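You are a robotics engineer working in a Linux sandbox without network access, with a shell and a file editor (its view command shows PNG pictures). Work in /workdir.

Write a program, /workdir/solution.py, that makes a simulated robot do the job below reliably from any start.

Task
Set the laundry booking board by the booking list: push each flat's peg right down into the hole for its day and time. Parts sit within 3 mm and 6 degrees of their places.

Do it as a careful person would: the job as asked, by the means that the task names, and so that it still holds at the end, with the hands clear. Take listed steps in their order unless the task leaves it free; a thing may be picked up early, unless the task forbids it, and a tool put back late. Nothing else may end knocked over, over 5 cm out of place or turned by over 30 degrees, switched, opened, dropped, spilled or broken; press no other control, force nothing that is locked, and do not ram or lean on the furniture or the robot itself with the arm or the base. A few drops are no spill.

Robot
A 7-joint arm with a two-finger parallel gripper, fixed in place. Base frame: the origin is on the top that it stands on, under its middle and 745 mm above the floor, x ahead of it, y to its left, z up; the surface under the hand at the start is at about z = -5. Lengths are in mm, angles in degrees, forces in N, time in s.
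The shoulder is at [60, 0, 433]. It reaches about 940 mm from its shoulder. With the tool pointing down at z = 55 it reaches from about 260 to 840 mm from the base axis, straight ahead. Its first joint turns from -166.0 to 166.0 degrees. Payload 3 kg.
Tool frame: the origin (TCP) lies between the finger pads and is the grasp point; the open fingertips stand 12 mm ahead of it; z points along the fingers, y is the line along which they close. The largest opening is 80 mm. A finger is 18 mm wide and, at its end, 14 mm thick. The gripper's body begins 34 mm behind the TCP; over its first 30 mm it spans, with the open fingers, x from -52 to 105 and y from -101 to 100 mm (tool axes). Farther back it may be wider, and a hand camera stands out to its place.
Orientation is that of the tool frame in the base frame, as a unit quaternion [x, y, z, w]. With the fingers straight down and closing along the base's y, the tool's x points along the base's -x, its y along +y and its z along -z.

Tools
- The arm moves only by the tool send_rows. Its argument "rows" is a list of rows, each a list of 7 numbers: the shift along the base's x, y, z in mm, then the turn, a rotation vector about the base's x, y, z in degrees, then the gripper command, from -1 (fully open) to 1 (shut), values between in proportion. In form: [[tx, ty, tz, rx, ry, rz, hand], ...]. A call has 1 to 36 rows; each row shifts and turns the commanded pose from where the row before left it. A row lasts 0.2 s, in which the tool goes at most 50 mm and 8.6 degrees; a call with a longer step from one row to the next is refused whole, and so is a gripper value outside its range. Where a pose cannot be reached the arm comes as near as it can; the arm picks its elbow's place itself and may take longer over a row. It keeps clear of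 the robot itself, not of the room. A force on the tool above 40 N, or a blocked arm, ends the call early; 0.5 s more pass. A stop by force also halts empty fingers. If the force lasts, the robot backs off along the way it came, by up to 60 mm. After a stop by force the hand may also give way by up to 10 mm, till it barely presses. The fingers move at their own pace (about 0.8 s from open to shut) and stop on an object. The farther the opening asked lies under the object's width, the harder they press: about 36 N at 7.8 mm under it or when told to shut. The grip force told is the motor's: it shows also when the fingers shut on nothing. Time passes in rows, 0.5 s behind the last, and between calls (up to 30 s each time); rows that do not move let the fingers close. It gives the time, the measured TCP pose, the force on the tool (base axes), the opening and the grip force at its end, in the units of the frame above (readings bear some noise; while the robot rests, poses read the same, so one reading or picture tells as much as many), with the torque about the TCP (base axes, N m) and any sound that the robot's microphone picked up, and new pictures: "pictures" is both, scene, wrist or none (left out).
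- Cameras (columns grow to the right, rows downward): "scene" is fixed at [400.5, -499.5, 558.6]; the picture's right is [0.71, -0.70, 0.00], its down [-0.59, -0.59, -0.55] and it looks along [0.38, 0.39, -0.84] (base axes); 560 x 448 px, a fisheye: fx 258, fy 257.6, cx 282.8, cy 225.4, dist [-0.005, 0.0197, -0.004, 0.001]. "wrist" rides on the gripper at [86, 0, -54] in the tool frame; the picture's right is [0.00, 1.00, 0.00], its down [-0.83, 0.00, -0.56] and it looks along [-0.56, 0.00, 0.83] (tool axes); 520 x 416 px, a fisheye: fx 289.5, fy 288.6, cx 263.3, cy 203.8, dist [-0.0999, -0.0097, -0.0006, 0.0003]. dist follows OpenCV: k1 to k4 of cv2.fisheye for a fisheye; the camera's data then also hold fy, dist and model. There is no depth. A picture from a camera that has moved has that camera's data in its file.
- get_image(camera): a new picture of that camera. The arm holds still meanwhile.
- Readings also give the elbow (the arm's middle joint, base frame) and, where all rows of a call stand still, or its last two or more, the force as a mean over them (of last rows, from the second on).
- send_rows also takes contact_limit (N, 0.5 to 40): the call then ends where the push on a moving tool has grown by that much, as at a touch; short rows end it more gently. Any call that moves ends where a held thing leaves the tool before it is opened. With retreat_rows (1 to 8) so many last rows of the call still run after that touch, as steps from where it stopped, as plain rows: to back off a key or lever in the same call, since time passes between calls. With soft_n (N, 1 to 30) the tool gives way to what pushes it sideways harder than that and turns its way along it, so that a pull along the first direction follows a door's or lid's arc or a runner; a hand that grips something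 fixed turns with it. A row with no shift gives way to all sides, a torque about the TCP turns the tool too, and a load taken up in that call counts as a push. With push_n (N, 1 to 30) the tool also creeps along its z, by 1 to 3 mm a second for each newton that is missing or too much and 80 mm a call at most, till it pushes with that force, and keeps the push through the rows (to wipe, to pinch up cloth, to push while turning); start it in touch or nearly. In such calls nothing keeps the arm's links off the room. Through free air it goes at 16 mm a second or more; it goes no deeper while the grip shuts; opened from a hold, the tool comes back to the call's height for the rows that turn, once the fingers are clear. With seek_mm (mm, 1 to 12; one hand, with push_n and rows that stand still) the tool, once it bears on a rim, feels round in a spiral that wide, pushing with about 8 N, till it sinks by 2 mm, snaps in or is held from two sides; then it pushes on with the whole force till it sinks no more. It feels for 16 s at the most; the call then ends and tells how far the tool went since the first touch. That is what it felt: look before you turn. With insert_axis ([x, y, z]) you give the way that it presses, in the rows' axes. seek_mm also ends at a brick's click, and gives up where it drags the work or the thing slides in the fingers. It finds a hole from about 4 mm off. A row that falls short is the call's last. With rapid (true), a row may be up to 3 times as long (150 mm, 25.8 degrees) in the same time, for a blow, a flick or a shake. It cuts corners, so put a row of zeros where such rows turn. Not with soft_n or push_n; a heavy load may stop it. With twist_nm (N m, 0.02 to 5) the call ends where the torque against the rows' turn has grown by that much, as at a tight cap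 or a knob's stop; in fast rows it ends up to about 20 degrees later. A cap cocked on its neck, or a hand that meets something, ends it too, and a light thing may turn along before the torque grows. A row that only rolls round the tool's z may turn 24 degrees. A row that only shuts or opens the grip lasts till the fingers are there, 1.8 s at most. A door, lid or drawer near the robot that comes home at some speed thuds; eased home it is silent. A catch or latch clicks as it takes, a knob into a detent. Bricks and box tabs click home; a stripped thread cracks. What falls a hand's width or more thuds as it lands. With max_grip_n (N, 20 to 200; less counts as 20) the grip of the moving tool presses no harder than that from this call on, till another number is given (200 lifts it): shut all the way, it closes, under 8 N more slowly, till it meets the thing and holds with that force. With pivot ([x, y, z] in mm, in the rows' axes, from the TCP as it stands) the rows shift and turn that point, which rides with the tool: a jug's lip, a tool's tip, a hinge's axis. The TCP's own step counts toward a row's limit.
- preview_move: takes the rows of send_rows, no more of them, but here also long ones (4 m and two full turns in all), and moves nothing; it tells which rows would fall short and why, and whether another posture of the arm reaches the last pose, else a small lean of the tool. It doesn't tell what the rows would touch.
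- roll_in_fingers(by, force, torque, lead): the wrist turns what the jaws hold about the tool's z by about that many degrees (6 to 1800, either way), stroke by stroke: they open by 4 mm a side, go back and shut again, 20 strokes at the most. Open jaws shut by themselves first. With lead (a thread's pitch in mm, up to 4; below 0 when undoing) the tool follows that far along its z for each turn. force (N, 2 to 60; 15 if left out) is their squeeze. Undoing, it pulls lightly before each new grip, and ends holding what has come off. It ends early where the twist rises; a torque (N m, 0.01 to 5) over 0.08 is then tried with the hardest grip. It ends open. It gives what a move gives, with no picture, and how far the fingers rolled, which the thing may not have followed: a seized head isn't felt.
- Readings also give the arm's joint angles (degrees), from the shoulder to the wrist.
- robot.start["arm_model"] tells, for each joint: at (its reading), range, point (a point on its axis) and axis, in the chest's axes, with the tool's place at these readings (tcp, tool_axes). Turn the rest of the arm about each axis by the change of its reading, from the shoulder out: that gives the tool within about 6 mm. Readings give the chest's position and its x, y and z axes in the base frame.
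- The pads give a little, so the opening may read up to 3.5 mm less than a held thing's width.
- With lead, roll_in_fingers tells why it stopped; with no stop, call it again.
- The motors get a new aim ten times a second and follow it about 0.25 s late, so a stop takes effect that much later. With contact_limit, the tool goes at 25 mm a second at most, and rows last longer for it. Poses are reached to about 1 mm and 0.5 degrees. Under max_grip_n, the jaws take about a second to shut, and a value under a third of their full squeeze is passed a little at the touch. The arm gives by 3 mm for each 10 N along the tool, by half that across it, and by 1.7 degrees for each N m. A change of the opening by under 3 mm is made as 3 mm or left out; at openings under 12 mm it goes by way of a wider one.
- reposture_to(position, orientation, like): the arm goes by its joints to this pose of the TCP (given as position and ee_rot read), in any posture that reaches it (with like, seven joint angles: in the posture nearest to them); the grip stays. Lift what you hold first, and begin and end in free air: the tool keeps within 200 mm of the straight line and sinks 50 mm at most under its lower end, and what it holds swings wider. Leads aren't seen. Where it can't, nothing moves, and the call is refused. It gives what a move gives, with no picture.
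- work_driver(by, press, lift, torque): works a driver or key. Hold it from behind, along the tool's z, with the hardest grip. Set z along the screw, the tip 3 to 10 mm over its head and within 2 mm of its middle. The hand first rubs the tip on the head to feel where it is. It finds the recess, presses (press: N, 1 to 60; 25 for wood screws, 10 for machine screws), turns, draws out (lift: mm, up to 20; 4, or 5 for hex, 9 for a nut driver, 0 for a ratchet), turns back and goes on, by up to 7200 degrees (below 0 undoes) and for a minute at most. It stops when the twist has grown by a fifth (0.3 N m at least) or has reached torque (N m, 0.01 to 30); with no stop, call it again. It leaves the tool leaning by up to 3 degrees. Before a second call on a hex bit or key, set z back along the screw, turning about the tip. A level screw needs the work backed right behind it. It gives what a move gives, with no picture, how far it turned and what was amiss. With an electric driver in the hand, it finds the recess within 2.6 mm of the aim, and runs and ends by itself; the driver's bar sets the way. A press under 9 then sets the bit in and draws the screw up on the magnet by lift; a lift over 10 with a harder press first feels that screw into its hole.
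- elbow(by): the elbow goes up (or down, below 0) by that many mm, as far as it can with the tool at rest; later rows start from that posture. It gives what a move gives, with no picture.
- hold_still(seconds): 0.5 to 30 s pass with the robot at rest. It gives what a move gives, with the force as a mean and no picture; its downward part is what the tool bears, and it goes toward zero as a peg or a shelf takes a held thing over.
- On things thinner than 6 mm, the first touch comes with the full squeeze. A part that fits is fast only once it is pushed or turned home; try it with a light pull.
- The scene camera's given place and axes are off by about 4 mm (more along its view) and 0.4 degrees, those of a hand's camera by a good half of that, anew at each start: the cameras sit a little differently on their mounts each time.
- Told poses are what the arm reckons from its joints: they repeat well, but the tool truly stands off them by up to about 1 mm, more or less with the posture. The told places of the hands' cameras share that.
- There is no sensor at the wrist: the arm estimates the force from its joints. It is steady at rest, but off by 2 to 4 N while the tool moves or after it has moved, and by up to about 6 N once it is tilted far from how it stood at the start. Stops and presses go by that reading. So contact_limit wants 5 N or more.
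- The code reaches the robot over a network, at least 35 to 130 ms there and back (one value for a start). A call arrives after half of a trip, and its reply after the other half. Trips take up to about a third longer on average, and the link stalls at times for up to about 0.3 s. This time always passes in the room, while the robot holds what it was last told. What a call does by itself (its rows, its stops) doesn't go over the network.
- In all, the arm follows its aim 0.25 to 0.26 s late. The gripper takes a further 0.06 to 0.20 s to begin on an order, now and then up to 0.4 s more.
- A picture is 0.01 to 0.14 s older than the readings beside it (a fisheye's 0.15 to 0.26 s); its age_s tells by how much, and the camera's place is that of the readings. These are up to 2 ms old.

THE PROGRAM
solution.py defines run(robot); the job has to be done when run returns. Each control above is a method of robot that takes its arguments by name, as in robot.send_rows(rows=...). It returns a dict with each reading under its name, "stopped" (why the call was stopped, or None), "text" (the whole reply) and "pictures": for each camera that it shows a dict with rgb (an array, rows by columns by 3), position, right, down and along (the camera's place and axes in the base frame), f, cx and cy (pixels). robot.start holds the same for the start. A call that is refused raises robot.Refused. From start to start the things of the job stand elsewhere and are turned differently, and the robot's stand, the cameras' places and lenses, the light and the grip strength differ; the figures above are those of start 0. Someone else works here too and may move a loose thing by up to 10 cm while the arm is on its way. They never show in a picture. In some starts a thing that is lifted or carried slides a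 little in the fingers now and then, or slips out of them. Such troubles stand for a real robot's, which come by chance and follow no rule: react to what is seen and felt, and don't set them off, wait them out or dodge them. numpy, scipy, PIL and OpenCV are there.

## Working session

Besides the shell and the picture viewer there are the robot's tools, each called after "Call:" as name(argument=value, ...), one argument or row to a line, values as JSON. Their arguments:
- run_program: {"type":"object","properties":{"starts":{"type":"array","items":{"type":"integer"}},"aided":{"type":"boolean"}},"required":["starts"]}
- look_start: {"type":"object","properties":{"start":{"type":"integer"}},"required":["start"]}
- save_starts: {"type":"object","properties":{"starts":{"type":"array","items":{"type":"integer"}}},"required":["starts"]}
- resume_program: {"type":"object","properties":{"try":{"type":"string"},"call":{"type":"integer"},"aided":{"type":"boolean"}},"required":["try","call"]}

Start 0 reads:
time_s: 0.0
position: [264.0, -323.5, 270.7]
ee_rot: [0.001, 1.0, 0.0, 0.0]
ft_force: [0.0, 0.0, 0.0]
torque: [0.0, 0.0, 0.0]
width: 80.0
grip_force: 0.1
joint angles: [-57.5, -11.1, -0.3, 159.0, -0.1, 32.1, -57.6]
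elbow: [70.1, -17.0, 758.9]
chest position: [0.0, -0.0, 433.1]
chest axes: [[1.0, -0.0002, 0.0], [0.0002, 1.0, 0.0], [0.0, 0.0, 1.0]]
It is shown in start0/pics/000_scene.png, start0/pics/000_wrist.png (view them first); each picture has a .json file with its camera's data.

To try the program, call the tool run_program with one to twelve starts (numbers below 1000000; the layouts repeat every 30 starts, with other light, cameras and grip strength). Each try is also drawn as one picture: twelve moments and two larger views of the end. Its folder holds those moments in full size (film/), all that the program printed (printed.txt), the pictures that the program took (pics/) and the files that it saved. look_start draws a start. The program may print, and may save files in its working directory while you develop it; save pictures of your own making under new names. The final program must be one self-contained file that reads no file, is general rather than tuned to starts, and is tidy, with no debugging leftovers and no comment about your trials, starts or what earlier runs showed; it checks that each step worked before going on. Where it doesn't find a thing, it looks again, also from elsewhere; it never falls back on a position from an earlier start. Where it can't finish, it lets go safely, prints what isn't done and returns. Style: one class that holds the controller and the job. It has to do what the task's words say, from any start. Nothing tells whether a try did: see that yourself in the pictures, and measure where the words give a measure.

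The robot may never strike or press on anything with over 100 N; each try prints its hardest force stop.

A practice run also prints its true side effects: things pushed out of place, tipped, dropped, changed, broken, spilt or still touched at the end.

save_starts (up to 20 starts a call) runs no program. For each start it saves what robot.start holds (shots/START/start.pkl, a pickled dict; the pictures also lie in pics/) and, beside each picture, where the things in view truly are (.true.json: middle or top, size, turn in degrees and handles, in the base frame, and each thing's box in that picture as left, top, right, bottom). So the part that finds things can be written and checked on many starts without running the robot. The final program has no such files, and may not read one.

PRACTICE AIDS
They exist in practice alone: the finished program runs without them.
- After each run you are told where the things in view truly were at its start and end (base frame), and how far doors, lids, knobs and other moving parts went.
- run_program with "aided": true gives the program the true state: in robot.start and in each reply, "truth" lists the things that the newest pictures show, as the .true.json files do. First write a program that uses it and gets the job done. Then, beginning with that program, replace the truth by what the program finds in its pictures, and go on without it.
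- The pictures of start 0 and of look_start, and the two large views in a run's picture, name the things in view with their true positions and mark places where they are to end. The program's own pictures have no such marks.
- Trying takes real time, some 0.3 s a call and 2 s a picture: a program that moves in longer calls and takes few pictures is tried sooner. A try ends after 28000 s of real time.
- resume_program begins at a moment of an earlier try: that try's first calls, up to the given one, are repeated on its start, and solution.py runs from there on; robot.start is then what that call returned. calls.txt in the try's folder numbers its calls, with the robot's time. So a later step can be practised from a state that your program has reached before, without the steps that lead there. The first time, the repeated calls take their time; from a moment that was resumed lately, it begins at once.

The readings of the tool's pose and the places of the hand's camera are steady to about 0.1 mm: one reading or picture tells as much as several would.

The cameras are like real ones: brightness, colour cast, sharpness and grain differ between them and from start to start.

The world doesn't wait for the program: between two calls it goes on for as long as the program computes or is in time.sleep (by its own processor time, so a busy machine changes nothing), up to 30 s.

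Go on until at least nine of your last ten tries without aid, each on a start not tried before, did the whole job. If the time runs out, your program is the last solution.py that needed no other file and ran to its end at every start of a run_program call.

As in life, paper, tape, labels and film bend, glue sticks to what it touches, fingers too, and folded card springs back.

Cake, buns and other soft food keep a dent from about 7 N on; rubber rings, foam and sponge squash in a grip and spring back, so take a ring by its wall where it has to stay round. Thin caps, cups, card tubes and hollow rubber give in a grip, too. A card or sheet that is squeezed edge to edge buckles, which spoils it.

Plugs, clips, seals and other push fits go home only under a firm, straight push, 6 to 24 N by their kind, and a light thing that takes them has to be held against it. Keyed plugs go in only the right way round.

```bash
cd /workdir; ls -laR . | head -50; cat start0/pics/*.json; nproc; python3 -c "import cv2, numpy, scipy; print(cv2.__version__, numpy.__version__, scipy.__version__)"
```

```text
.:
total 16
drwxr-xr-x  4 agent agent 4096 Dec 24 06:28 .
drwxr-xr-x 22 root  root  4096 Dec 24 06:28 ..
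drwxr-xr-x  2 agent agent 4096 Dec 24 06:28 pics
drwxr-xr-x  3 agent agent 4096 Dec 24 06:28 start0

./pics:
total 8
drwxr-xr-x 2 agent agent 4096 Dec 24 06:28 .
drwxr-xr-x 4 agent agent 4096 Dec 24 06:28 ..

./start0:
total 12
drwxr-xr-x 3 agent agent 4096 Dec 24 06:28 .
drwxr-xr-x 4 agent agent 4096 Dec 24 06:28 ..
drwxr-xr-x 2 agent agent 4096 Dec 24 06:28 pics

./start0/pics:
total 740
drwxr-xr-x 2 agent agent   4096 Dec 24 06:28 .
drwxr-xr-x 3 agent agent   4096 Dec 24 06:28 ..
-rw-r--r-- 1 agent agent    268 Jan  1  1970 000_scene.json
-rw-r--r-- 1 agent agent 417059 Jan  1  1970 000_scene.png
-rw-r--r-- 1 agent agent    270 Jan  1  1970 000_wrist.json
-rw-r--r-- 1 agent agent 323572 Jan  1  1970 000_wrist.png
{"position": [400.5, -499.5, 558.6], "right": [0.7102, -0.704, 0.0], "down": [-0.5897, -0.5949, -0.5462], "along": [0.3846, 0.388, -0.8376], "f": 258.0, "cx": 282.8, "cy": 225.4, "fy": 257.6, "dist": [-0.005, 0.0197, -0.004, 0.001], "model": "fisheye", "age_s": 0.182}{"position": [179.3, -323.5, 324.9], "right": [0.0004, 1.0, 0.0012], "down": [0.8256, -0.001, 0.5642], "along": [0.5642, 0.0008, -0.8256], "f": 289.5, "cx": 263.3, "cy": 203.8, "fy": 288.6, "dist": [-0.0999, -0.0097, -0.0006, 0.0003], "model": "fisheye", "age_s": 0.191}2
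4.12.0 2.3.5 1.16.1
```

View /workdir/start0/pics/000_scene.png

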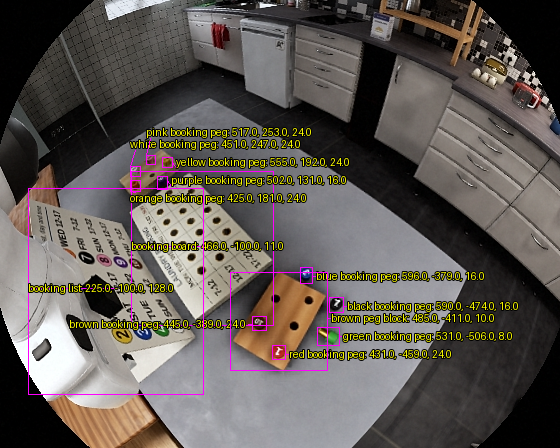

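View /workdir/start0/pics/000_wrist.png

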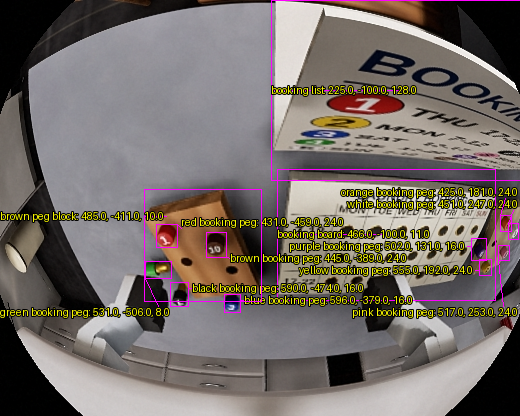

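Call:
save_starts(
  starts=[0,1,2,3,4,5,6,7,8,9,10,11,12,13,14,15,16,17,18,19],
)

```text
shots/0: start.pkl, pics/000_scene.true.json, pics/000_wrist.true.json
shots/1: start.pkl, pics/000_scene.true.json, pics/000_wrist.true.json
shots/2: start.pkl, pics/000_scene.true.json, pics/000_wrist.true.json
shots/3: start.pkl, pics/000_scene.true.json, pics/000_wrist.true.json
shots/4: start.pkl, pics/000_scene.true.json, pics/000_wrist.true.json
shots/5: start.pkl, pics/000_scene.true.json, pics/000_wrist.true.json
shots/6: start.pkl, pics/000_scene.true.json, pics/000_wrist.true.json
shots/7: start.pkl, pics/000_scene.true.json, pics/000_wrist.true.json
shots/8: start.pkl, pics/000_scene.true.json, pics/000_wrist.true.json
shots/9: start.pkl, pics/000_scene.true.json, pics/000_wrist.true.json
shots/10: start.pkl, pics/000_scene.true.json, pics/000_wrist.true.json
shots/11: start.pkl, pics/000_scene.true.json, pics/000_wrist.true.json
shots/12: start.pkl, pics/000_scene.true.json, pics/000_wrist.true.json
shots/13: start.pkl, pics/000_scene.true.json, pics/000_wrist.true.json
shots/14: start.pkl, pics/000_scene.true.json, pics/000_wrist.true.json
shots/15: start.pkl, pics/000_scene.true.json, pics/000_wrist.true.json
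shots/16: start.pkl, pics/000_scene.true.json, pics/000_wrist.true.json
shots/17: start.pkl, pics/000_scene.true.json, pics/000_wrist.true.json
shots/18: start.pkl, pics/000_scene.true.json, pics/000_wrist.true.json
shots/19: start.pkl, pics/000_scene.true.json, pics/000_wrist.true.json
```

Call:
look_start(
  start=1,
)

```text
time_s: 0.0
position: [134.6, 433.2, 257.3]
ee_rot: [0.0, 1.0, 0.0, 0.0]
ft_force: [0.0, 0.0, 0.0]
torque: [0.0, 0.0, 0.0]
width: 80.0
grip_force: 0.0
joint angles: [78.6, -0.2, 1.6, 148.9, 0.0, 31.3, 80.2]
elbow: [74.1, 80.0, 749.1]
chest position: [0.0, -0.1, 433.0]
chest axes: [[1.0, 0.0, 0.0], [0.0, 1.0, 0.0], [0.0, 0.0, 1.0]]
pictures: runs/002_start1/pics/000_scene.png, runs/002_start1/pics/000_wrist.png
```

View /workdir/runs/002_start1/pics/000_scene.png

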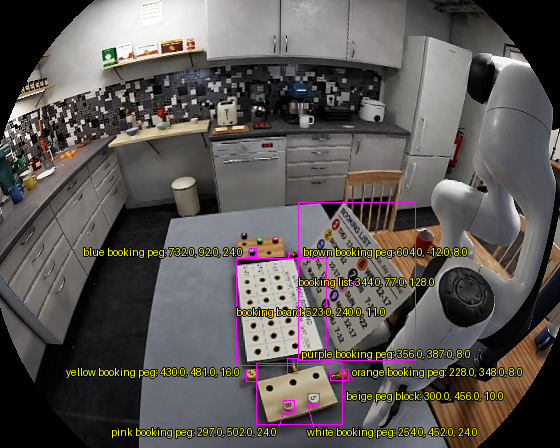

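Call:
save_starts(
  starts=[20,21,22,23,24,25,26,27,28,29],
)

```text
shots/20: start.pkl, pics/000_scene.true.json, pics/000_wrist.true.json
shots/21: start.pkl, pics/000_scene.true.json, pics/000_wrist.true.json
shots/22: start.pkl, pics/000_scene.true.json, pics/000_wrist.true.json
shots/23: start.pkl, pics/000_scene.true.json, pics/000_wrist.true.json
shots/24: start.pkl, pics/000_scene.true.json, pics/000_wrist.true.json
shots/25: start.pkl, pics/000_scene.true.json, pics/000_wrist.true.json
shots/26: start.pkl, pics/000_scene.true.json, pics/000_wrist.true.json
shots/27: start.pkl, pics/000_scene.true.json, pics/000_wrist.true.json
shots/28: start.pkl, pics/000_scene.true.json, pics/000_wrist.true.json
shots/29: start.pkl, pics/000_scene.true.json, pics/000_wrist.true.json
```

```bash
cd /workdir; ls -R shots/0; cat shots/0/pics/000_scene.true.json; echo; python3 -c "
import pickle
d=pickle.load(open('shots/0/start.pkl','rb'))
for k,v in d.items():
    if k=='pictures':
        for c,p in v.items(): print(c,{a:(b if a!='rgb' else b.shape) for a,b in p.items()})
    else: print(k,v)
"
```

```text
shots/0:
pics
start.pkl

shots/0/pics:
000_scene.json
000_scene.png
000_scene.true.json
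000_wrist.json
000_wrist.png
000_wrist.true.json
{"time_s": 0.0, "things": [{"name": "booking board", "centre": [466.0, -100.0, 11.0], "size": [390.0, 220.0, 32.0], "yaw": 88.0, "tilt": 0, "foot_top_z": [-5.0, 27.0], "box": [131, 171, 273, 325]}, {"name": "red booking peg", "centre": [431.0, -459.0, 24.0], "size": [26.0, 26.0, 42.0], "yaw": 105.0, "tilt": 0, "foot_top_z": [3.0, 45.0], "box": [272, 345, 285, 359]}, {"name": "yellow booking peg", "centre": [555.0, 192.0, 24.0], "size": [26.0, 26.0, 42.0], "yaw": 95.0, "tilt": 0, "foot_top_z": [3.0, 45.0], "box": [162, 157, 172, 167]}, {"name": "blue booking peg", "centre": [596.0, -379.0, 16.0], "size": [26.0, 26.0, 42.0], "yaw": 68.0, "tilt": 0, "foot_top_z": [-5.0, 37.0], "box": [300, 267, 312, 283]}, {"name": "green booking peg", "centre": [531.0, -506.0, 8.0], "size": [26.0, 26.0, 42.0], "yaw": 11.0, "tilt": 90, "foot_top_z": [-7.0, 23.0], "box": [317, 327, 339, 345]}, {"name": "white booking peg", "centre": [451.0, 247.0, 24.0], "size": [26.0, 26.0, 42.0], "yaw": 95.0, "tilt": 0, "foot_top_z": [3.0, 45.0], "box": [130, 166, 140, 176]}, {"name": "orange booking peg", "centre": [425.0, 181.0, 24.0], "size": [26.0, 26.0, 42.0], "yaw": 95.0, "tilt": 0, "foot_top_z": [3.0, 45.0], "box": [130, 180, 140, 191]}, {"name": "black booking peg", "centre": [590.0, -474.0, 16.0], "size": [26.0, 26.0, 42.0], "yaw": -66.0, "tilt": 0, "foot_top_z": [-5.0, 37.0], "box": [329, 297, 343, 312]}, {"name": "pink booking peg", "centre": [517.0, 253.0, 24.0], "size": [26.0, 26.0, 42.0], "yaw": 95.0, "tilt": 0, "foot_top_z": [3.0, 45.0], "box": [146, 155, 155, 164]}, {"name": "purple booking peg", "centre": [502.0, 131.0, 16.0], "size": [26.0, 26.0, 42.0], "yaw": -95.0, "tilt": 0, "foot_top_z": [-5.0, 37.0], "box": [157, 176, 167, 189]}, {"name":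 "brown booking peg", "centre": [445.0, -389.0, 24.0], "size": [26.0, 26.0, 42.0], "yaw": 105.0, "tilt": 0, "foot_top_z": [3.0, 45.0], "box": [252, 316, 266, 330]}, {"name": "booking list", "centre": [225.0, -100.0, 128.0], "size": [420.0, 193.0, 265.0], "yaw": 90.0, "tilt": 0, "foot_top_z": [-5.0, 260.0], "box": [28, 188, 203, 394]}, {"name": "brown peg block", "centre": [485.0, -411.0, 10.0], "size": [120.0, 186.0, 30.0], "yaw": 105.0, "tilt": 0, "foot_top_z": [-5.0, 25.0], "box": [230, 272, 327, 370]}]}
stopped None
text time_s: 0.0
position: [264.0, -323.5, 270.7]
ee_rot: [0.001, 1.0, 0.0, 0.0]
ft_force: [0.0, 0.0, 0.0]
torque: [0.0, 0.0, 0.0]
width: 80.0
grip_force: 0.1
joint angles: [-57.5, -11.1, -0.3, 159.0, -0.1, 32.1, -57.6]
elbow: [70.1, -17.0, 758.9]
chest position: [0.0, -0.0, 433.1]
chest axes: [[1.0, -0.0002, 0.0], [0.0002, 1.0, 0.0], [0.0, 0.0, 1.0]]
time_s 0.0
position [264.0, -323.5, 270.7]
ee_rot [0.001, 1.0, 0.0, 0.0]
ft_force [0.0, 0.0, 0.0]
torque [0.0, 0.0, 0.0]
width 80.0
grip_force 0.1
joint angles [-57.5, -11.1, -0.3, 159.0, -0.1, 32.1, -57.6]
elbow [70.1, -17.0, 758.9]
chest position [0.0, -0.0, 433.1]
chest axes [[1.0, -0.0002, 0.0], [0.0002, 1.0, 0.0], [0.0, 0.0, 1.0]]
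scene {'position': array([ 400.5, -499.5,  558.6]), 'right': array([ 0.7102, -0.704 ,  0.    ]), 'down': array([-0.5897, -0.5949, -0.5462]), 'along': array([ 0.3846,  0.388 , -0.8376]), 'f': 258.0, 'cx': 282.8, 'cy': 225.4, 'fy': 257.6, 'dist': array([-0.005 ,  0.0197, -0.004 ,  0.001 ]), 'model': 'fisheye', 'age_s': 0.182, 'rgb': (448, 560, 3)}
wrist {'position': array([ 179.3, -323.5,  324.9]), 'right': array([4.0e-04, 1.0e+00, 1.2e-03]), 'down': array([ 0.8256, -0.001 ,  0.5642]), 'along': array([ 5.642e-01,  8.000e-04, -8.256e-01]), 'f': 289.5, 'cx': 263.3, 'cy': 203.8, 'fy': 288.6, 'dist': array([-0.0999, -0.0097, -0.0006,  0.0003]), 'model': 'fisheye', 'age_s': 0.191, 'rgb': (416, 520, 3)}
arm_model {'at': [-57.47, -11.1, -0.29, 158.95, -0.06, 32.12, -57.64], 'range': [[-164.0, 164.0], [-99.0, 99.0], [-164.0, 164.0], [6.0, 174.0], [-164.0, 164.0], [-33.0, 179.0], [-209.0, 119.0]], 'point': [[60.0, 0.0, 0.0], [60.0, 0.0, 0.0], [27.3, 51.3, 310.1], [70.5, -17.2, 326.0], [217.0, -249.0, 44.8], [217.0, -249.0, 44.8], [264.0, -323.4, -62.2]], 'axis': [[0.0, 0.0, 1.0], [0.8432, 0.5377, 0.0], [-0.1035, 0.1624, 0.9813], [0.8459, 0.5334, 0.001], [0.2846, -0.4497, -0.8466], [0.8454, 0.5341, 0.0005], [0.0007, -0.0002, -1.0]], 'slides': [False, False, False, False, False, False, False], 'tcp': [264.1, -323.4, -162.2], 'tool_axes': [[-1.0, 0.0013, -0.0007], [0.0013, 1.0, -0.0002], [0.0007, -0.0002, -1.0]]}
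```

```bash
cd /workdir; mkdir -p v; cat > sheet.py <<'E'
import pickle,cv2,numpy as np
for cam in ['scene','wrist']:
  for k in range(0,30,6):
    ims=[]
    for s in range(k,k+6):
        d=pickle.load(open(f'shots/{s}/start.pkl','rb'))
        im=d['pictures'][cam]['rgb'][:,:,::-1].copy()
        cv2.putText(im,str(s),(5,25),0,0.9,(0,255,255),2)
        ims.append(im)
    cv2.imwrite(f'v/{cam}_{k}.png',np.vstack([np.hstack(ims[:3]),np.hstack(ims[3:])]))
E
python3 sheet.py
python3 - <<'E'
import json,pickle
for s in range(30):
    T={}
    for c in ['scene','wrist']:
        for t in json.load(open(f'shots/{s}/pics/000_{c}.true.json'))['things']: T[t['name']]=t
    d=pickle.load(open(f'shots/{s}/start.pkl','rb'))
    print('==',s,d['position'],d['ee_rot'],d['pictures']['scene']['position'], d['pictures']['scene']['f'], d['pictures']['wrist']['f'])
    for n,t in T.items():
        if 'booking peg' not in n: print('   ',n,t['centre'],t['size'],t['yaw'],t['foot_top_z'])
    print('     ',' | '.join(f"{n.split()[0]} {t['centre'][0]:.0f},{t['centre'][1]:.0f},{t['centre'][2]:.0f} t{t['tilt']}" for n,t in T.items() if 'booking peg' in n))
E
```

```text
== 0 [264.0, -323.5, 270.7] [0.001, 1.0, 0.0, 0.0] [ 400.5 -499.5  558.6] 258.0 289.5
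    booking board [466.0, -100.0, 11.0] [390.0, 220.0, 32.0] 88.0 [-5.0, 27.0]
    booking list [225.0, -100.0, 128.0] [420.0, 193.0, 265.0] 90.0 [-5.0, 260.0]
    brown peg block [485.0, -411.0, 10.0] [120.0, 186.0, 30.0] 105.0 [-5.0, 25.0]
      red 431,-459,24 t0 | yellow 555,192,24 t0 | blue 596,-379,16 t0 | green 531,-506,8 t90 | white 451,247,24 t0 | orange 425,181,24 t0 | black 590,-474,16 t0 | pink 517,253,24 t0 | purple 502,131,16 t0 | brown 445,-389,24 t0
== 1 [134.6, 433.2, 257.3] [0.0, 1.0, 0.0, 0.0] [220.5 649.2 719.9] 258.0 289.5
    booking board [523.0, 240.0, 11.0] [390.0, 220.0, 32.0] 135.0 [-5.0, 27.0]
    beige peg block [300.0, 456.0, 10.0] [120.0, 186.0, 30.0] 140.0 [-5.0, 25.0]
    booking list [344.0, 77.0, 128.0] [420.0, 193.0, 265.0] 138.0 [-5.0, 260.0]
      yellow 430,481,16 t0 | blue 732,92,24 t0 | green 748,22,24 t0 | white 254,452,24 t0 | orange 228,348,8 t90 | black 830,25,16 t0 | pink 297,502,24 t0 | purple 356,387,8 t90 | brown 604,-12,8 t90
== 2 [455.5, 181.3, 340.8] [0.0, 1.0, 0.0, 0.0] [  51.1 -650.   718.9] 258.0 289.5
    booking board [520.0, -143.0, 11.0] [390.0, 220.0, 32.0] 92.0 [-5.0, 27.0]
    beige peg block [534.0, 157.0, 10.0] [120.0, 186.0, 30.0] 95.0 [-5.0, 25.0]
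      red 475,-482,24 t0 | yellow 602,131,24 t0 | blue 573,-418,24 t0 | green 540,-482,24 t0 | white 498,185,24 t0 | orange 472,119,24 t0 | black 605,-482,24 t0 | pink 564,191,24 t0 | purple 537,125,24 t0 | brown 448,-376,16 t0
== 3 [482.9, 45.6, 290.7] [0.0, 1.0, 0.0, 0.0] [220.9 649.8 719.8] 258.0 289.5
    booking board [488.0, 276.0, 11.0] [390.0, 220.0, 32.0] 135.0 [-5.0, 27.0]
    booking list [315.0, 87.0, 128.0] [420.0, 193.0, 265.0] 137.0 [-5.0, 260.0]
    brown peg block [700.0, 64.0, 10.0] [120.0, 186.0, 30.0] 135.0 [-5.0, 25.0]
      red 606,-98,16 t180 | yellow 432,573,16 t180 | blue 646,115,16 t0 | green 775,0,8 t90 | white 238,477,24 t0 | orange 257,408,24 t0 | black 769,87,24 t0 | pink 400,608,16 t180 | purple 305,451,24 t0 | brown 548,21,8 t90
== 4 [512.6, 225.2, 298.4] [0.0, 1.0, 0.0, 0.0] [ 49.8 649.1 564.8] 258.0 289.5
    booking board [416.0, 325.0, 16.0] [390.0, 220.0, 32.0] -3.0 [0.0, 32.0]
    beige peg block [700.0, 310.0, 15.0] [120.0, 186.0, 30.0] 0.0 [0.0, 30.0]
    booking list [394.0, 572.0, 133.0] [420.0, 193.0, 265.0] -1.0 [0.0, 265.0]
      red 26,398,21 t0 | yellow 668,245,29 t0 | blue 148,270,29 t0 | green 88,309,29 t0 | white 773,329,21 t0 | orange 668,375,29 t0 | black 81,245,29 t0 | pink 752,121,21 t180 | purple 668,310,29 t0 | brown 183,464,21 t180
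== 5 [256.6, 329.7, 322.4] [-0.001, 1.0, -0.001, 0.0] [400.3 499.  559.9] 258.0 289.5
    booking board [449.0, 219.0, 11.0] [390.0, 220.0, 32.0] 137.0 [-5.0, 27.0]
    beige peg block [211.0, 471.0, 10.0] [120.0, 186.0, 30.0] 133.0 [-5.0, 25.0]
    booking list [304.0, 22.0, 128.0] [420.0, 193.0, 265.0] 136.0 [-5.0, 260.0]
      red 641,-38,24 t0 | yellow 319,439,8 t90 | blue 683,71,24 t0 | green 694,0,24 t0 | white 165,472,24 t0 | orange 254,326,16 t180 | black 796,89,8 t90 | pink 213,517,24 t0 | purple 233,448,24 t0 | brown 630,33,24 t0
== 6 [384.9, 354.9, 273.5] [0.0, 1.0, 0.0, 0.0] [ 399.5 -499.6  719.5] 258.0 289.5
    booking board [418.0, 276.0, 11.0] [390.0, 220.0, 32.0] 135.0 [-5.0, 27.0]
    booking list [300.0, 101.0, 128.0] [420.0, 193.0, 265.0] 135.0 [-5.0, 260.0]
    beige peg block [205.0, 488.0, 10.0] [120.0, 186.0, 30.0] 135.0 [-5.0, 25.0]
      red 615,-16,24 t0 | yellow 329,545,8 t90 | blue 575,108,16 t0 | green 660,31,24 t0 | white 100,441,16 t0 | orange 182,419,24 t0 | black 705,77,24 t0 | pink 166,553,16 t0 | purple 228,465,24 t0 | brown 490,-47,16 t180
== 7 [548.6, 112.5, 247.0] [0.0, 1.0, 0.0, 0.001] [ 399.7 -649.3  718.6] 258.0 289.5
    booking board [478.0, -96.0, 11.0] [390.0, 220.0, 32.0] 92.0 [-5.0, 27.0]
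    beige peg block [485.0, 224.0, 10.0] [120.0, 186.0, 30.0] 85.0 [-5.0, 25.0]
    booking list [236.0, -68.0, 128.0] [420.0, 193.0, 265.0] 89.0 [-5.0, 260.0]
      red 410,-460,24 t0 | yellow 654,192,16 t180 | blue 508,-341,8 t90 | green 474,-467,24 t0 | white 306,261,16 t180 | orange 417,198,24 t0 | black 593,-457,16 t0 | pink 520,253,24 t0 | purple 482,192,24 t0 | brown 449,-400,24 t0
== 8 [490.9, 268.3, 323.8] [-0.003, 1.0, 0.0, 0.001] [ 50.9 650.2 718.9] 258.0 289.5
    booking board [522.0, 152.0, 11.0] [390.0, 220.0, 32.0] 138.0 [-5.0, 27.0]
    beige peg block [282.0, 359.0, 10.0] [120.0, 186.0, 30.0] 132.0 [-5.0, 25.0]
    booking list [354.0, -28.0, 128.0] [420.0, 193.0, 265.0] 134.0 [-5.0, 260.0]
      red 727,-155,16 t0 | yellow 430,401,16 t0 | blue 736,4,24 t0 | green 758,-65,24 t0 | white 236,361,24 t0 | orange 255,291,24 t0 | black 852,-7,16 t0 | pink 286,404,24 t0 | purple 303,335,24 t0 | brown 689,-43,24 t0
== 9 [340.4, 290.7, 263.4] [-0.001, 1.0, -0.001, -0.001] [ 50.4 650.3 724.5] 258.0 289.5
    booking board [331.0, 408.0, 16.0] [390.0, 220.0, 32.0] -91.0 [0.0, 32.0]
    booking list [566.0, 427.0, 133.0] [420.0, 193.0, 265.0] -89.0 [0.0, 265.0]
    beige peg block [310.0, 100.0, 15.0] [120.0, 186.0, 30.0] -90.0 [0.0, 30.0]
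      red 359,766,29 t0 | yellow 245,132,29 t0 | blue 267,693,29 t0 | green 294,760,29 t0 | white 486,48,21 t180 | orange 375,132,29 t0 | black 229,754,29 t0 | pink 337,-43,21 t180 | purple 311,174,21 t0 | brown 416,705,21 t0
== 10 [223.6, 444.7, 260.0] [-0.001, 1.0, -0.001, 0.001] [ 400.7 -499.4  719.7] 258.0 289.5
    booking board [523.0, 241.0, 11.0] [390.0, 220.0, 32.0] 135.0 [-5.0, 27.0]
    beige peg block [281.0, 481.0, 10.0] [120.0, 186.0, 30.0] 134.0 [-5.0, 25.0]
      red 772,-140,16 t180 | yellow 350,503,24 t0 | blue 687,84,16 t0 | green 758,-53,16 t0 | white 235,481,24 t0 | orange 285,337,16 t0 | black 906,-6,16 t180 | pink 282,527,24 t0 | purple 303,458,24 t0 | brown 689,28,24 t0
== 11 [484.8, 11.1, 275.7] [0.0, 1.0, 0.0, 0.0] [219.4 649.3 719.7] 258.0 289.5
    booking board [523.0, 216.0, 11.0] [390.0, 220.0, 32.0] 136.0 [-5.0, 27.0]
    booking list [311.0, 93.0, 128.0] [420.0, 193.0, 265.0] 135.0 [-5.0, 260.0]
    brown peg block [735.0, 12.0, 10.0] [120.0, 186.0, 30.0] 140.0 [-5.0, 25.0]
      red 718,-58,24 t0 | yellow 421,594,16 t180 | blue 731,58,24 t0 | green 759,-9,24 t0 | white 250,527,8 t90 | orange 288,384,24 t0 | black 891,-26,16 t180 | pink 316,571,16 t0 | purple 374,383,8 t90 | brown 689,7,24 t0
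== 12 [260.8, 405.7, 247.1] [-0.001, 1.0, 0.0, 0.001] [ 50.3 650.1 559.4] 258.0 289.5
    booking board [465.0, 270.0, 11.0] [390.0, 220.0, 32.0] 139.0 [-5.0, 27.0]
    beige peg block [273.0, 478.0, 10.0] [120.0, 186.0, 30.0] 133.0 [-5.0, 25.0]
    booking list [308.0, 96.0, 128.0] [420.0, 193.0, 265.0] 135.0 [-5.0, 260.0]
      red 635,-21,16 t0 | yellow 409,590,16 t180 | blue 692,252,16 t180 | white 227,479,24 t0 | orange 247,411,24 t0 | black 771,144,16 t0 | pink 290,607,16 t0 | purple 294,455,24 t0
== 13 [473.8, 105.2, 304.9] [0.0, 1.0, 0.0, 0.0] [399.8 498.9 559.1] 258.0 289.5
    booking board [478.0, 190.0, 11.0] [390.0, 220.0, 32.0] 134.0 [-5.0, 27.0]
    booking list [375.0, -38.0, 128.0] [420.0, 193.0, 265.0] 135.0 [-5.0, 260.0]
    brown peg block [707.0, 5.0, 10.0] [120.0, 186.0, 30.0] 128.0 [-5.0, 25.0]
      red 676,-61,24 t0 | yellow 358,429,24 t0 | blue 713,50,24 t0 | green 727,-21,24 t0 | white 171,493,16 t180 | orange 161,288,16 t180 | black 778,20,24 t0 | pink 291,453,24 t0 | purple 311,384,24 t0 | brown 661,9,24 t0
== 14 [79.1, 405.6, 274.6] [0.0, 1.0, 0.001, 0.0] [400.  649.4 719.5] 258.0 289.5
    booking board [476.0, 274.0, 11.0] [390.0, 220.0, 32.0] 132.0 [-5.0, 27.0]
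    beige peg block [276.0, 488.0, 10.0] [120.0, 186.0, 30.0] 135.0 [-5.0, 25.0]
    booking list [300.0, 95.0, 128.0] [420.0, 193.0, 265.0] 135.0 [-5.0, 260.0]
      red 677,-5,24 t0 | yellow 364,573,16 t0 | blue 701,110,24 t0 | green 723,41,24 t0 | white 230,487,24 t0 | orange 252,419,24 t0 | black 824,87,16 t0 | pink 256,614,8 t90 | purple 298,465,24 t0 | brown 605,92,8 t90
== 15 [289.8, 383.4, 285.9] [0.001, 1.0, 0.0, 0.0] [220.7 649.2 719.9] 258.0 289.5
    booking board [467.0, 279.0, 11.0] [390.0, 220.0, 32.0] 135.0 [-5.0, 27.0]
    beige peg block [280.0, 502.0, 10.0] [120.0, 186.0, 30.0] 125.0 [-5.0, 25.0]
    booking list [324.0, 98.0, 128.0] [420.0, 193.0, 265.0] 134.0 [-5.0, 260.0]
      red 684,-12,24 t0 | yellow 352,513,24 t0 | blue 722,99,24 t0 | white 235,509,24 t0 | orange 160,367,16 t180 | black 853,118,8 t90 | pink 255,657,16 t180 | purple 299,476,24 t0 | brown 593,61,16 t0
== 16 [366.7, -298.9, 318.5] [-0.001, 1.0, 0.0, -0.001] [400.3 499.5 724.5] 258.0 289.5
    booking board [310.0, -400.0, 16.0] [390.0, 220.0, 32.0] -90.0 [0.0, 32.0]
    booking list [569.0, -390.0, 133.0] [420.0, 193.0, 265.0] -90.0 [0.0, 265.0]
    brown peg block [355.0, -100.0, 15.0] [120.0, 186.0, 30.0] -90.0 [0.0, 30.0]
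      red 420,-68,29 t0 | yellow 245,-668,29 t0 | blue 240,-166,21 t0 | green 330,48,21 t180 | white 371,-773,21 t0 | orange 355,-627,21 t0 | black 229,-49,21 t0 | pink 277,-732,29 t0 | purple 310,-668,29 t0 | brown 359,-180,18 t52
== 17 [135.5, 407.3, 350.9] [-0.001, 1.0, 0.0, 0.0] [220.3 500.4 719.5] 258.0 289.5
    booking board [519.0, 224.0, 11.0] [390.0, 220.0, 32.0] 136.0 [-5.0, 27.0]
    beige peg block [311.0, 453.0, 10.0] [120.0, 186.0, 30.0] 135.0 [-5.0, 25.0]
      red 714,-47,24 t0 | yellow 442,578,16 t180 | blue 719,70,24 t0 | green 859,-42,16 t180 | white 265,452,24 t0 | orange 288,384,24 t0 | black 789,59,24 t0 | pink 331,576,16 t0 | purple 334,430,24 t0 | brown 681,16,24 t0
== 18 [484.7, 21.8, 350.7] [0.0, 1.0, 0.0, 0.0] [220.9 649.7 718.9] 258.0 289.5
    booking board [488.0, 276.0, 11.0] [390.0, 220.0, 32.0] 135.0 [-5.0, 27.0]
    booking list [333.0, 85.0, 128.0] [420.0, 193.0, 265.0] 138.0 [-5.0, 260.0]
    brown peg block [714.0, 60.0, 10.0] [120.0, 186.0, 30.0] 128.0 [-5.0, 25.0]
      red 708,-74,8 t90 | yellow 292,543,24 t0 | blue 689,160,8 t90 | green 734,35,24 t0 | white 201,469,24 t0 | orange 252,419,24 t0 | black 846,101,8 t90 | pink 221,532,24 t0 | purple 337,463,8 t90 | brown 598,78,8 t90
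== 19 [542.1, 37.9, 262.3] [-0.001, 1.0, -0.001, -0.001] [220.9 649.1 559.2] 258.0 289.5
    booking board [461.0, 266.0, 11.0] [390.0, 220.0, 32.0] 133.0 [-5.0, 27.0]
    booking list [308.0, 96.0, 128.0] [420.0, 193.0, 265.0] 135.0 [-5.0, 260.0]
    brown peg block [708.0, 39.0, 10.0] [120.0, 186.0, 30.0] 129.0 [-5.0, 25.0]
      red 678,-27,24 t0 | yellow 327,534,24 t0 | blue 731,178,16 t0 | green 728,14,24 t0 | white 216,499,24 t0 | orange 245,434,24 t0 | black 825,100,8 t90 | pink 324,626,8 t90 | purple 286,484,24 t0 | brown 662,42,24 t0
== 20 [484.2, -30.0, 340.0] [0.0, 1.0, 0.0, 0.001] [221.  499.3 720.5] 258.0 289.5
    booking board [476.0, -209.0, 11.0] [390.0, 220.0, 32.0] 87.0 [-5.0, 27.0]
    beige peg block [490.0, 100.0, 10.0] [120.0, 186.0, 30.0] 90.0 [-5.0, 25.0]
    booking list [228.0, -203.0, 128.0] [420.0, 193.0, 265.0] 90.0 [-5.0, 260.0]
      red 434,-542,24 t0 | yellow 665,71,16 t180 | blue 668,-468,16 t180 | green 498,-538,24 t0 | white 306,147,16 t180 | orange 383,63,16 t0 | black 563,-533,24 t0 | pink 504,195,8 t90 | purple 490,68,24 t0 | brown 461,-476,24 t0
== 21 [382.0, 299.1, 265.0] [-0.001, 1.0, 0.0, 0.0] [  50.5 -499.1  564.9] 258.0 289.5
    booking board [340.0, 14.0, 16.0] [390.0, 220.0, 32.0] -89.0 [0.0, 32.0]
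    brown peg block [303.0, 323.0, 15.0] [120.0, 186.0, 30.0] -89.0 [0.0, 30.0]
    booking list [565.0, 0.0, 133.0] [420.0, 193.0, 265.0] -90.0 [0.0, 265.0]
      red 368,356,29 t0 | yellow 182,-271,13 t90 | blue 271,290,29 t0 | green 303,355,29 t0 | white 350,-347,29 t0 | orange 356,-226,21 t0 | black 238,354,29 t0 | pink 205,-320,21 t0 | purple 315,-284,29 t0 | brown 337,292,29 t0
== 22 [328.5, -447.8, 302.1] [0.0, 1.0, 0.0, 0.0] [399.3 499.  724.3] 258.0 289.5
    booking board [380.0, -77.0, 16.0] [390.0, 220.0, 32.0] -131.0 [0.0, 32.0]
    booking list [551.0, -248.0, 133.0] [420.0, 193.0, 265.0] -135.0 [0.0, 265.0]
    beige peg block [148.0, -290.0, 15.0] [120.0, 186.0, 30.0] -135.0 [0.0, 30.0]
      red 645,103,29 t0 | yellow 125,-221,29 t0 | blue 503,215,21 t0 | green 601,152,29 t0 | white 139,-387,21 t0 | orange 273,-319,21 t0 | black 558,200,29 t0 | pink 103,-289,29 t0 | purple 220,-258,21 t0 | brown 576,84,29 t0
== 23 [220.5, 359.1, 274.9] [0.002, 1.0, 0.0, -0.001] [221.  500.3 559.8] 258.0 289.5
    booking board [552.0, 204.0, 11.0] [390.0, 220.0, 32.0] 134.0 [-5.0, 27.0]
    beige peg block [346.0, 417.0, 10.0] [120.0, 186.0, 30.0] 135.0 [-5.0, 25.0]
    booking list [352.0, 64.0, 128.0] [420.0, 193.0, 265.0] 136.0 [-5.0, 260.0]
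      red 747,-135,16 t0 | yellow 415,441,24 t0 | blue 743,86,8 t90 | green 793,-29,24 t0 | white 300,417,24 t0 | orange 320,268,8 t90 | black 856,96,8 t90 | pink 256,542,16 t180 | purple 369,395,24 t0 | brown 694,20,16 t0
== 24 [473.4, -106.8, 302.1] [0.0, 1.0, 0.0, 0.0] [ 51.  500.2 719.8] 258.0 289.5
    booking board [512.0, 224.0, 11.0] [390.0, 220.0, 32.0] 139.0 [-5.0, 27.0]
    booking list [343.0, 60.0, 128.0] [420.0, 193.0, 265.0] 135.0 [-5.0, 260.0]
    brown peg block [735.0, 29.0, 10.0] [120.0, 186.0, 30.0] 135.0 [-5.0, 25.0]
      red 712,-40,24 t0 | yellow 377,571,8 t90 | blue 736,75,24 t0 | green 758,6,24 t0 | white 245,465,24 t0 | orange 269,398,24 t0 | black 833,-13,8 t90 | pink 290,513,24 t0 | purple 314,445,24 t0 | brown 626,-13,16 t0
== 25 [557.9, 46.2, 251.2] [0.0, 1.0, 0.0, 0.0] [219.9 649.4 719.5] 258.0 289.5
    booking board [523.0, 241.0, 11.0] [390.0, 220.0, 32.0] 135.0 [-5.0, 27.0]
    booking list [385.0, 36.0, 128.0] [420.0, 193.0, 265.0] 135.0 [-5.0, 260.0]
    brown peg block [735.0, 38.0, 10.0] [120.0, 186.0, 30.0] 132.0 [-5.0, 25.0]
      red 675,-99,16 t0 | yellow 379,476,24 t0 | blue 738,84,24 t0 | green 757,15,24 t0 | white 265,452,24 t0 | orange 256,355,16 t0 | black 805,59,24 t0 | pink 393,620,16 t180 | purple 379,407,13 t53 | brown 689,40,24 t0
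== 26 [232.7, 496.6, 271.1] [0.0, 1.0, 0.0, 0.0] [399.4 649.7 563.5] 258.0 289.5
    booking board [331.0, 195.0, 16.0] [390.0, 220.0, 32.0] -92.0 [0.0, 32.0]
    brown peg block [330.0, 483.0, 15.0] [120.0, 186.0, 30.0] -97.0 [0.0, 30.0]
      red 399,506,29 t0 | yellow 245,-68,29 t0 | blue 293,456,29 t0 | green 334,515,29 t0 | white 343,-132,29 t0 | orange 442,-75,13 t90 | black 195,471,21 t0 | pink 277,-132,29 t0 | purple 310,-68,29 t0 | brown 359,447,29 t0
== 27 [486.3, -40.7, 305.1] [0.0, 1.0, 0.0, 0.001] [220.9 649.6 719.9] 258.0 289.5
    booking board [471.0, 188.0, 11.0] [390.0, 220.0, 32.0] 133.0 [-5.0, 27.0]
    booking list [308.0, 25.0, 128.0] [420.0, 193.0, 265.0] 135.0 [-5.0, 260.0]
    brown peg block [705.0, -14.0, 10.0] [120.0, 186.0, 30.0] 138.0 [-5.0, 25.0]
      red 616,-113,8 t90 | yellow 437,504,16 t180 | blue 685,87,8 t90 | green 729,-35,24 t0 | white 230,417,24 t0 | orange 252,349,24 t0 | black 871,69,16 t180 | pink 310,534,16 t0 | purple 298,395,24 t0 | brown 659,-17,24 t0
== 28 [205.2, 385.6, 300.9] [0.001, 1.0, 0.0, 0.0] [ 221.  -499.8  724.9] 258.0 289.5
    booking board [496.0, 321.0, 16.0] [390.0, 220.0, 32.0] -2.0 [0.0, 32.0]
    brown peg block [200.0, 310.0, 15.0] [120.0, 186.0, 30.0] 0.0 [0.0, 30.0]
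    booking list [520.0, 557.0, 133.0] [420.0, 193.0, 265.0] -1.0 [0.0, 265.0]
      red 168,375,29 t0 | yellow 738,184,13 t90 | blue 232,277,29 t0 | green 168,310,29 t0 | white 810,347,29 t0 | orange 748,381,29 t0 | black 205,203,21 t0 | pink 811,178,21 t0 | purple 745,316,29 t0 | brown 239,417,21 t0
== 29 [506.6, 236.8, 323.1] [0.0, 1.0, 0.0, 0.0] [ 399.6 -649.6  719.5] 258.0 289.5
    booking board [478.0, -118.0, 11.0] [390.0, 220.0, 32.0] 88.0 [-5.0, 27.0]
    beige peg block [484.0, 221.0, 10.0] [120.0, 186.0, 30.0] 89.0 [-5.0, 25.0]
      red 454,-544,16 t180 | yellow 549,188,24 t0 | blue 537,-366,24 t0 | green 495,-474,16 t0 | white 452,254,24 t0 | orange 353,197,8 t90 | black 570,-429,24 t0 | pink 518,252,24 t0 | purple 484,189,24 t0 | brown 471,-367,24 t0
```

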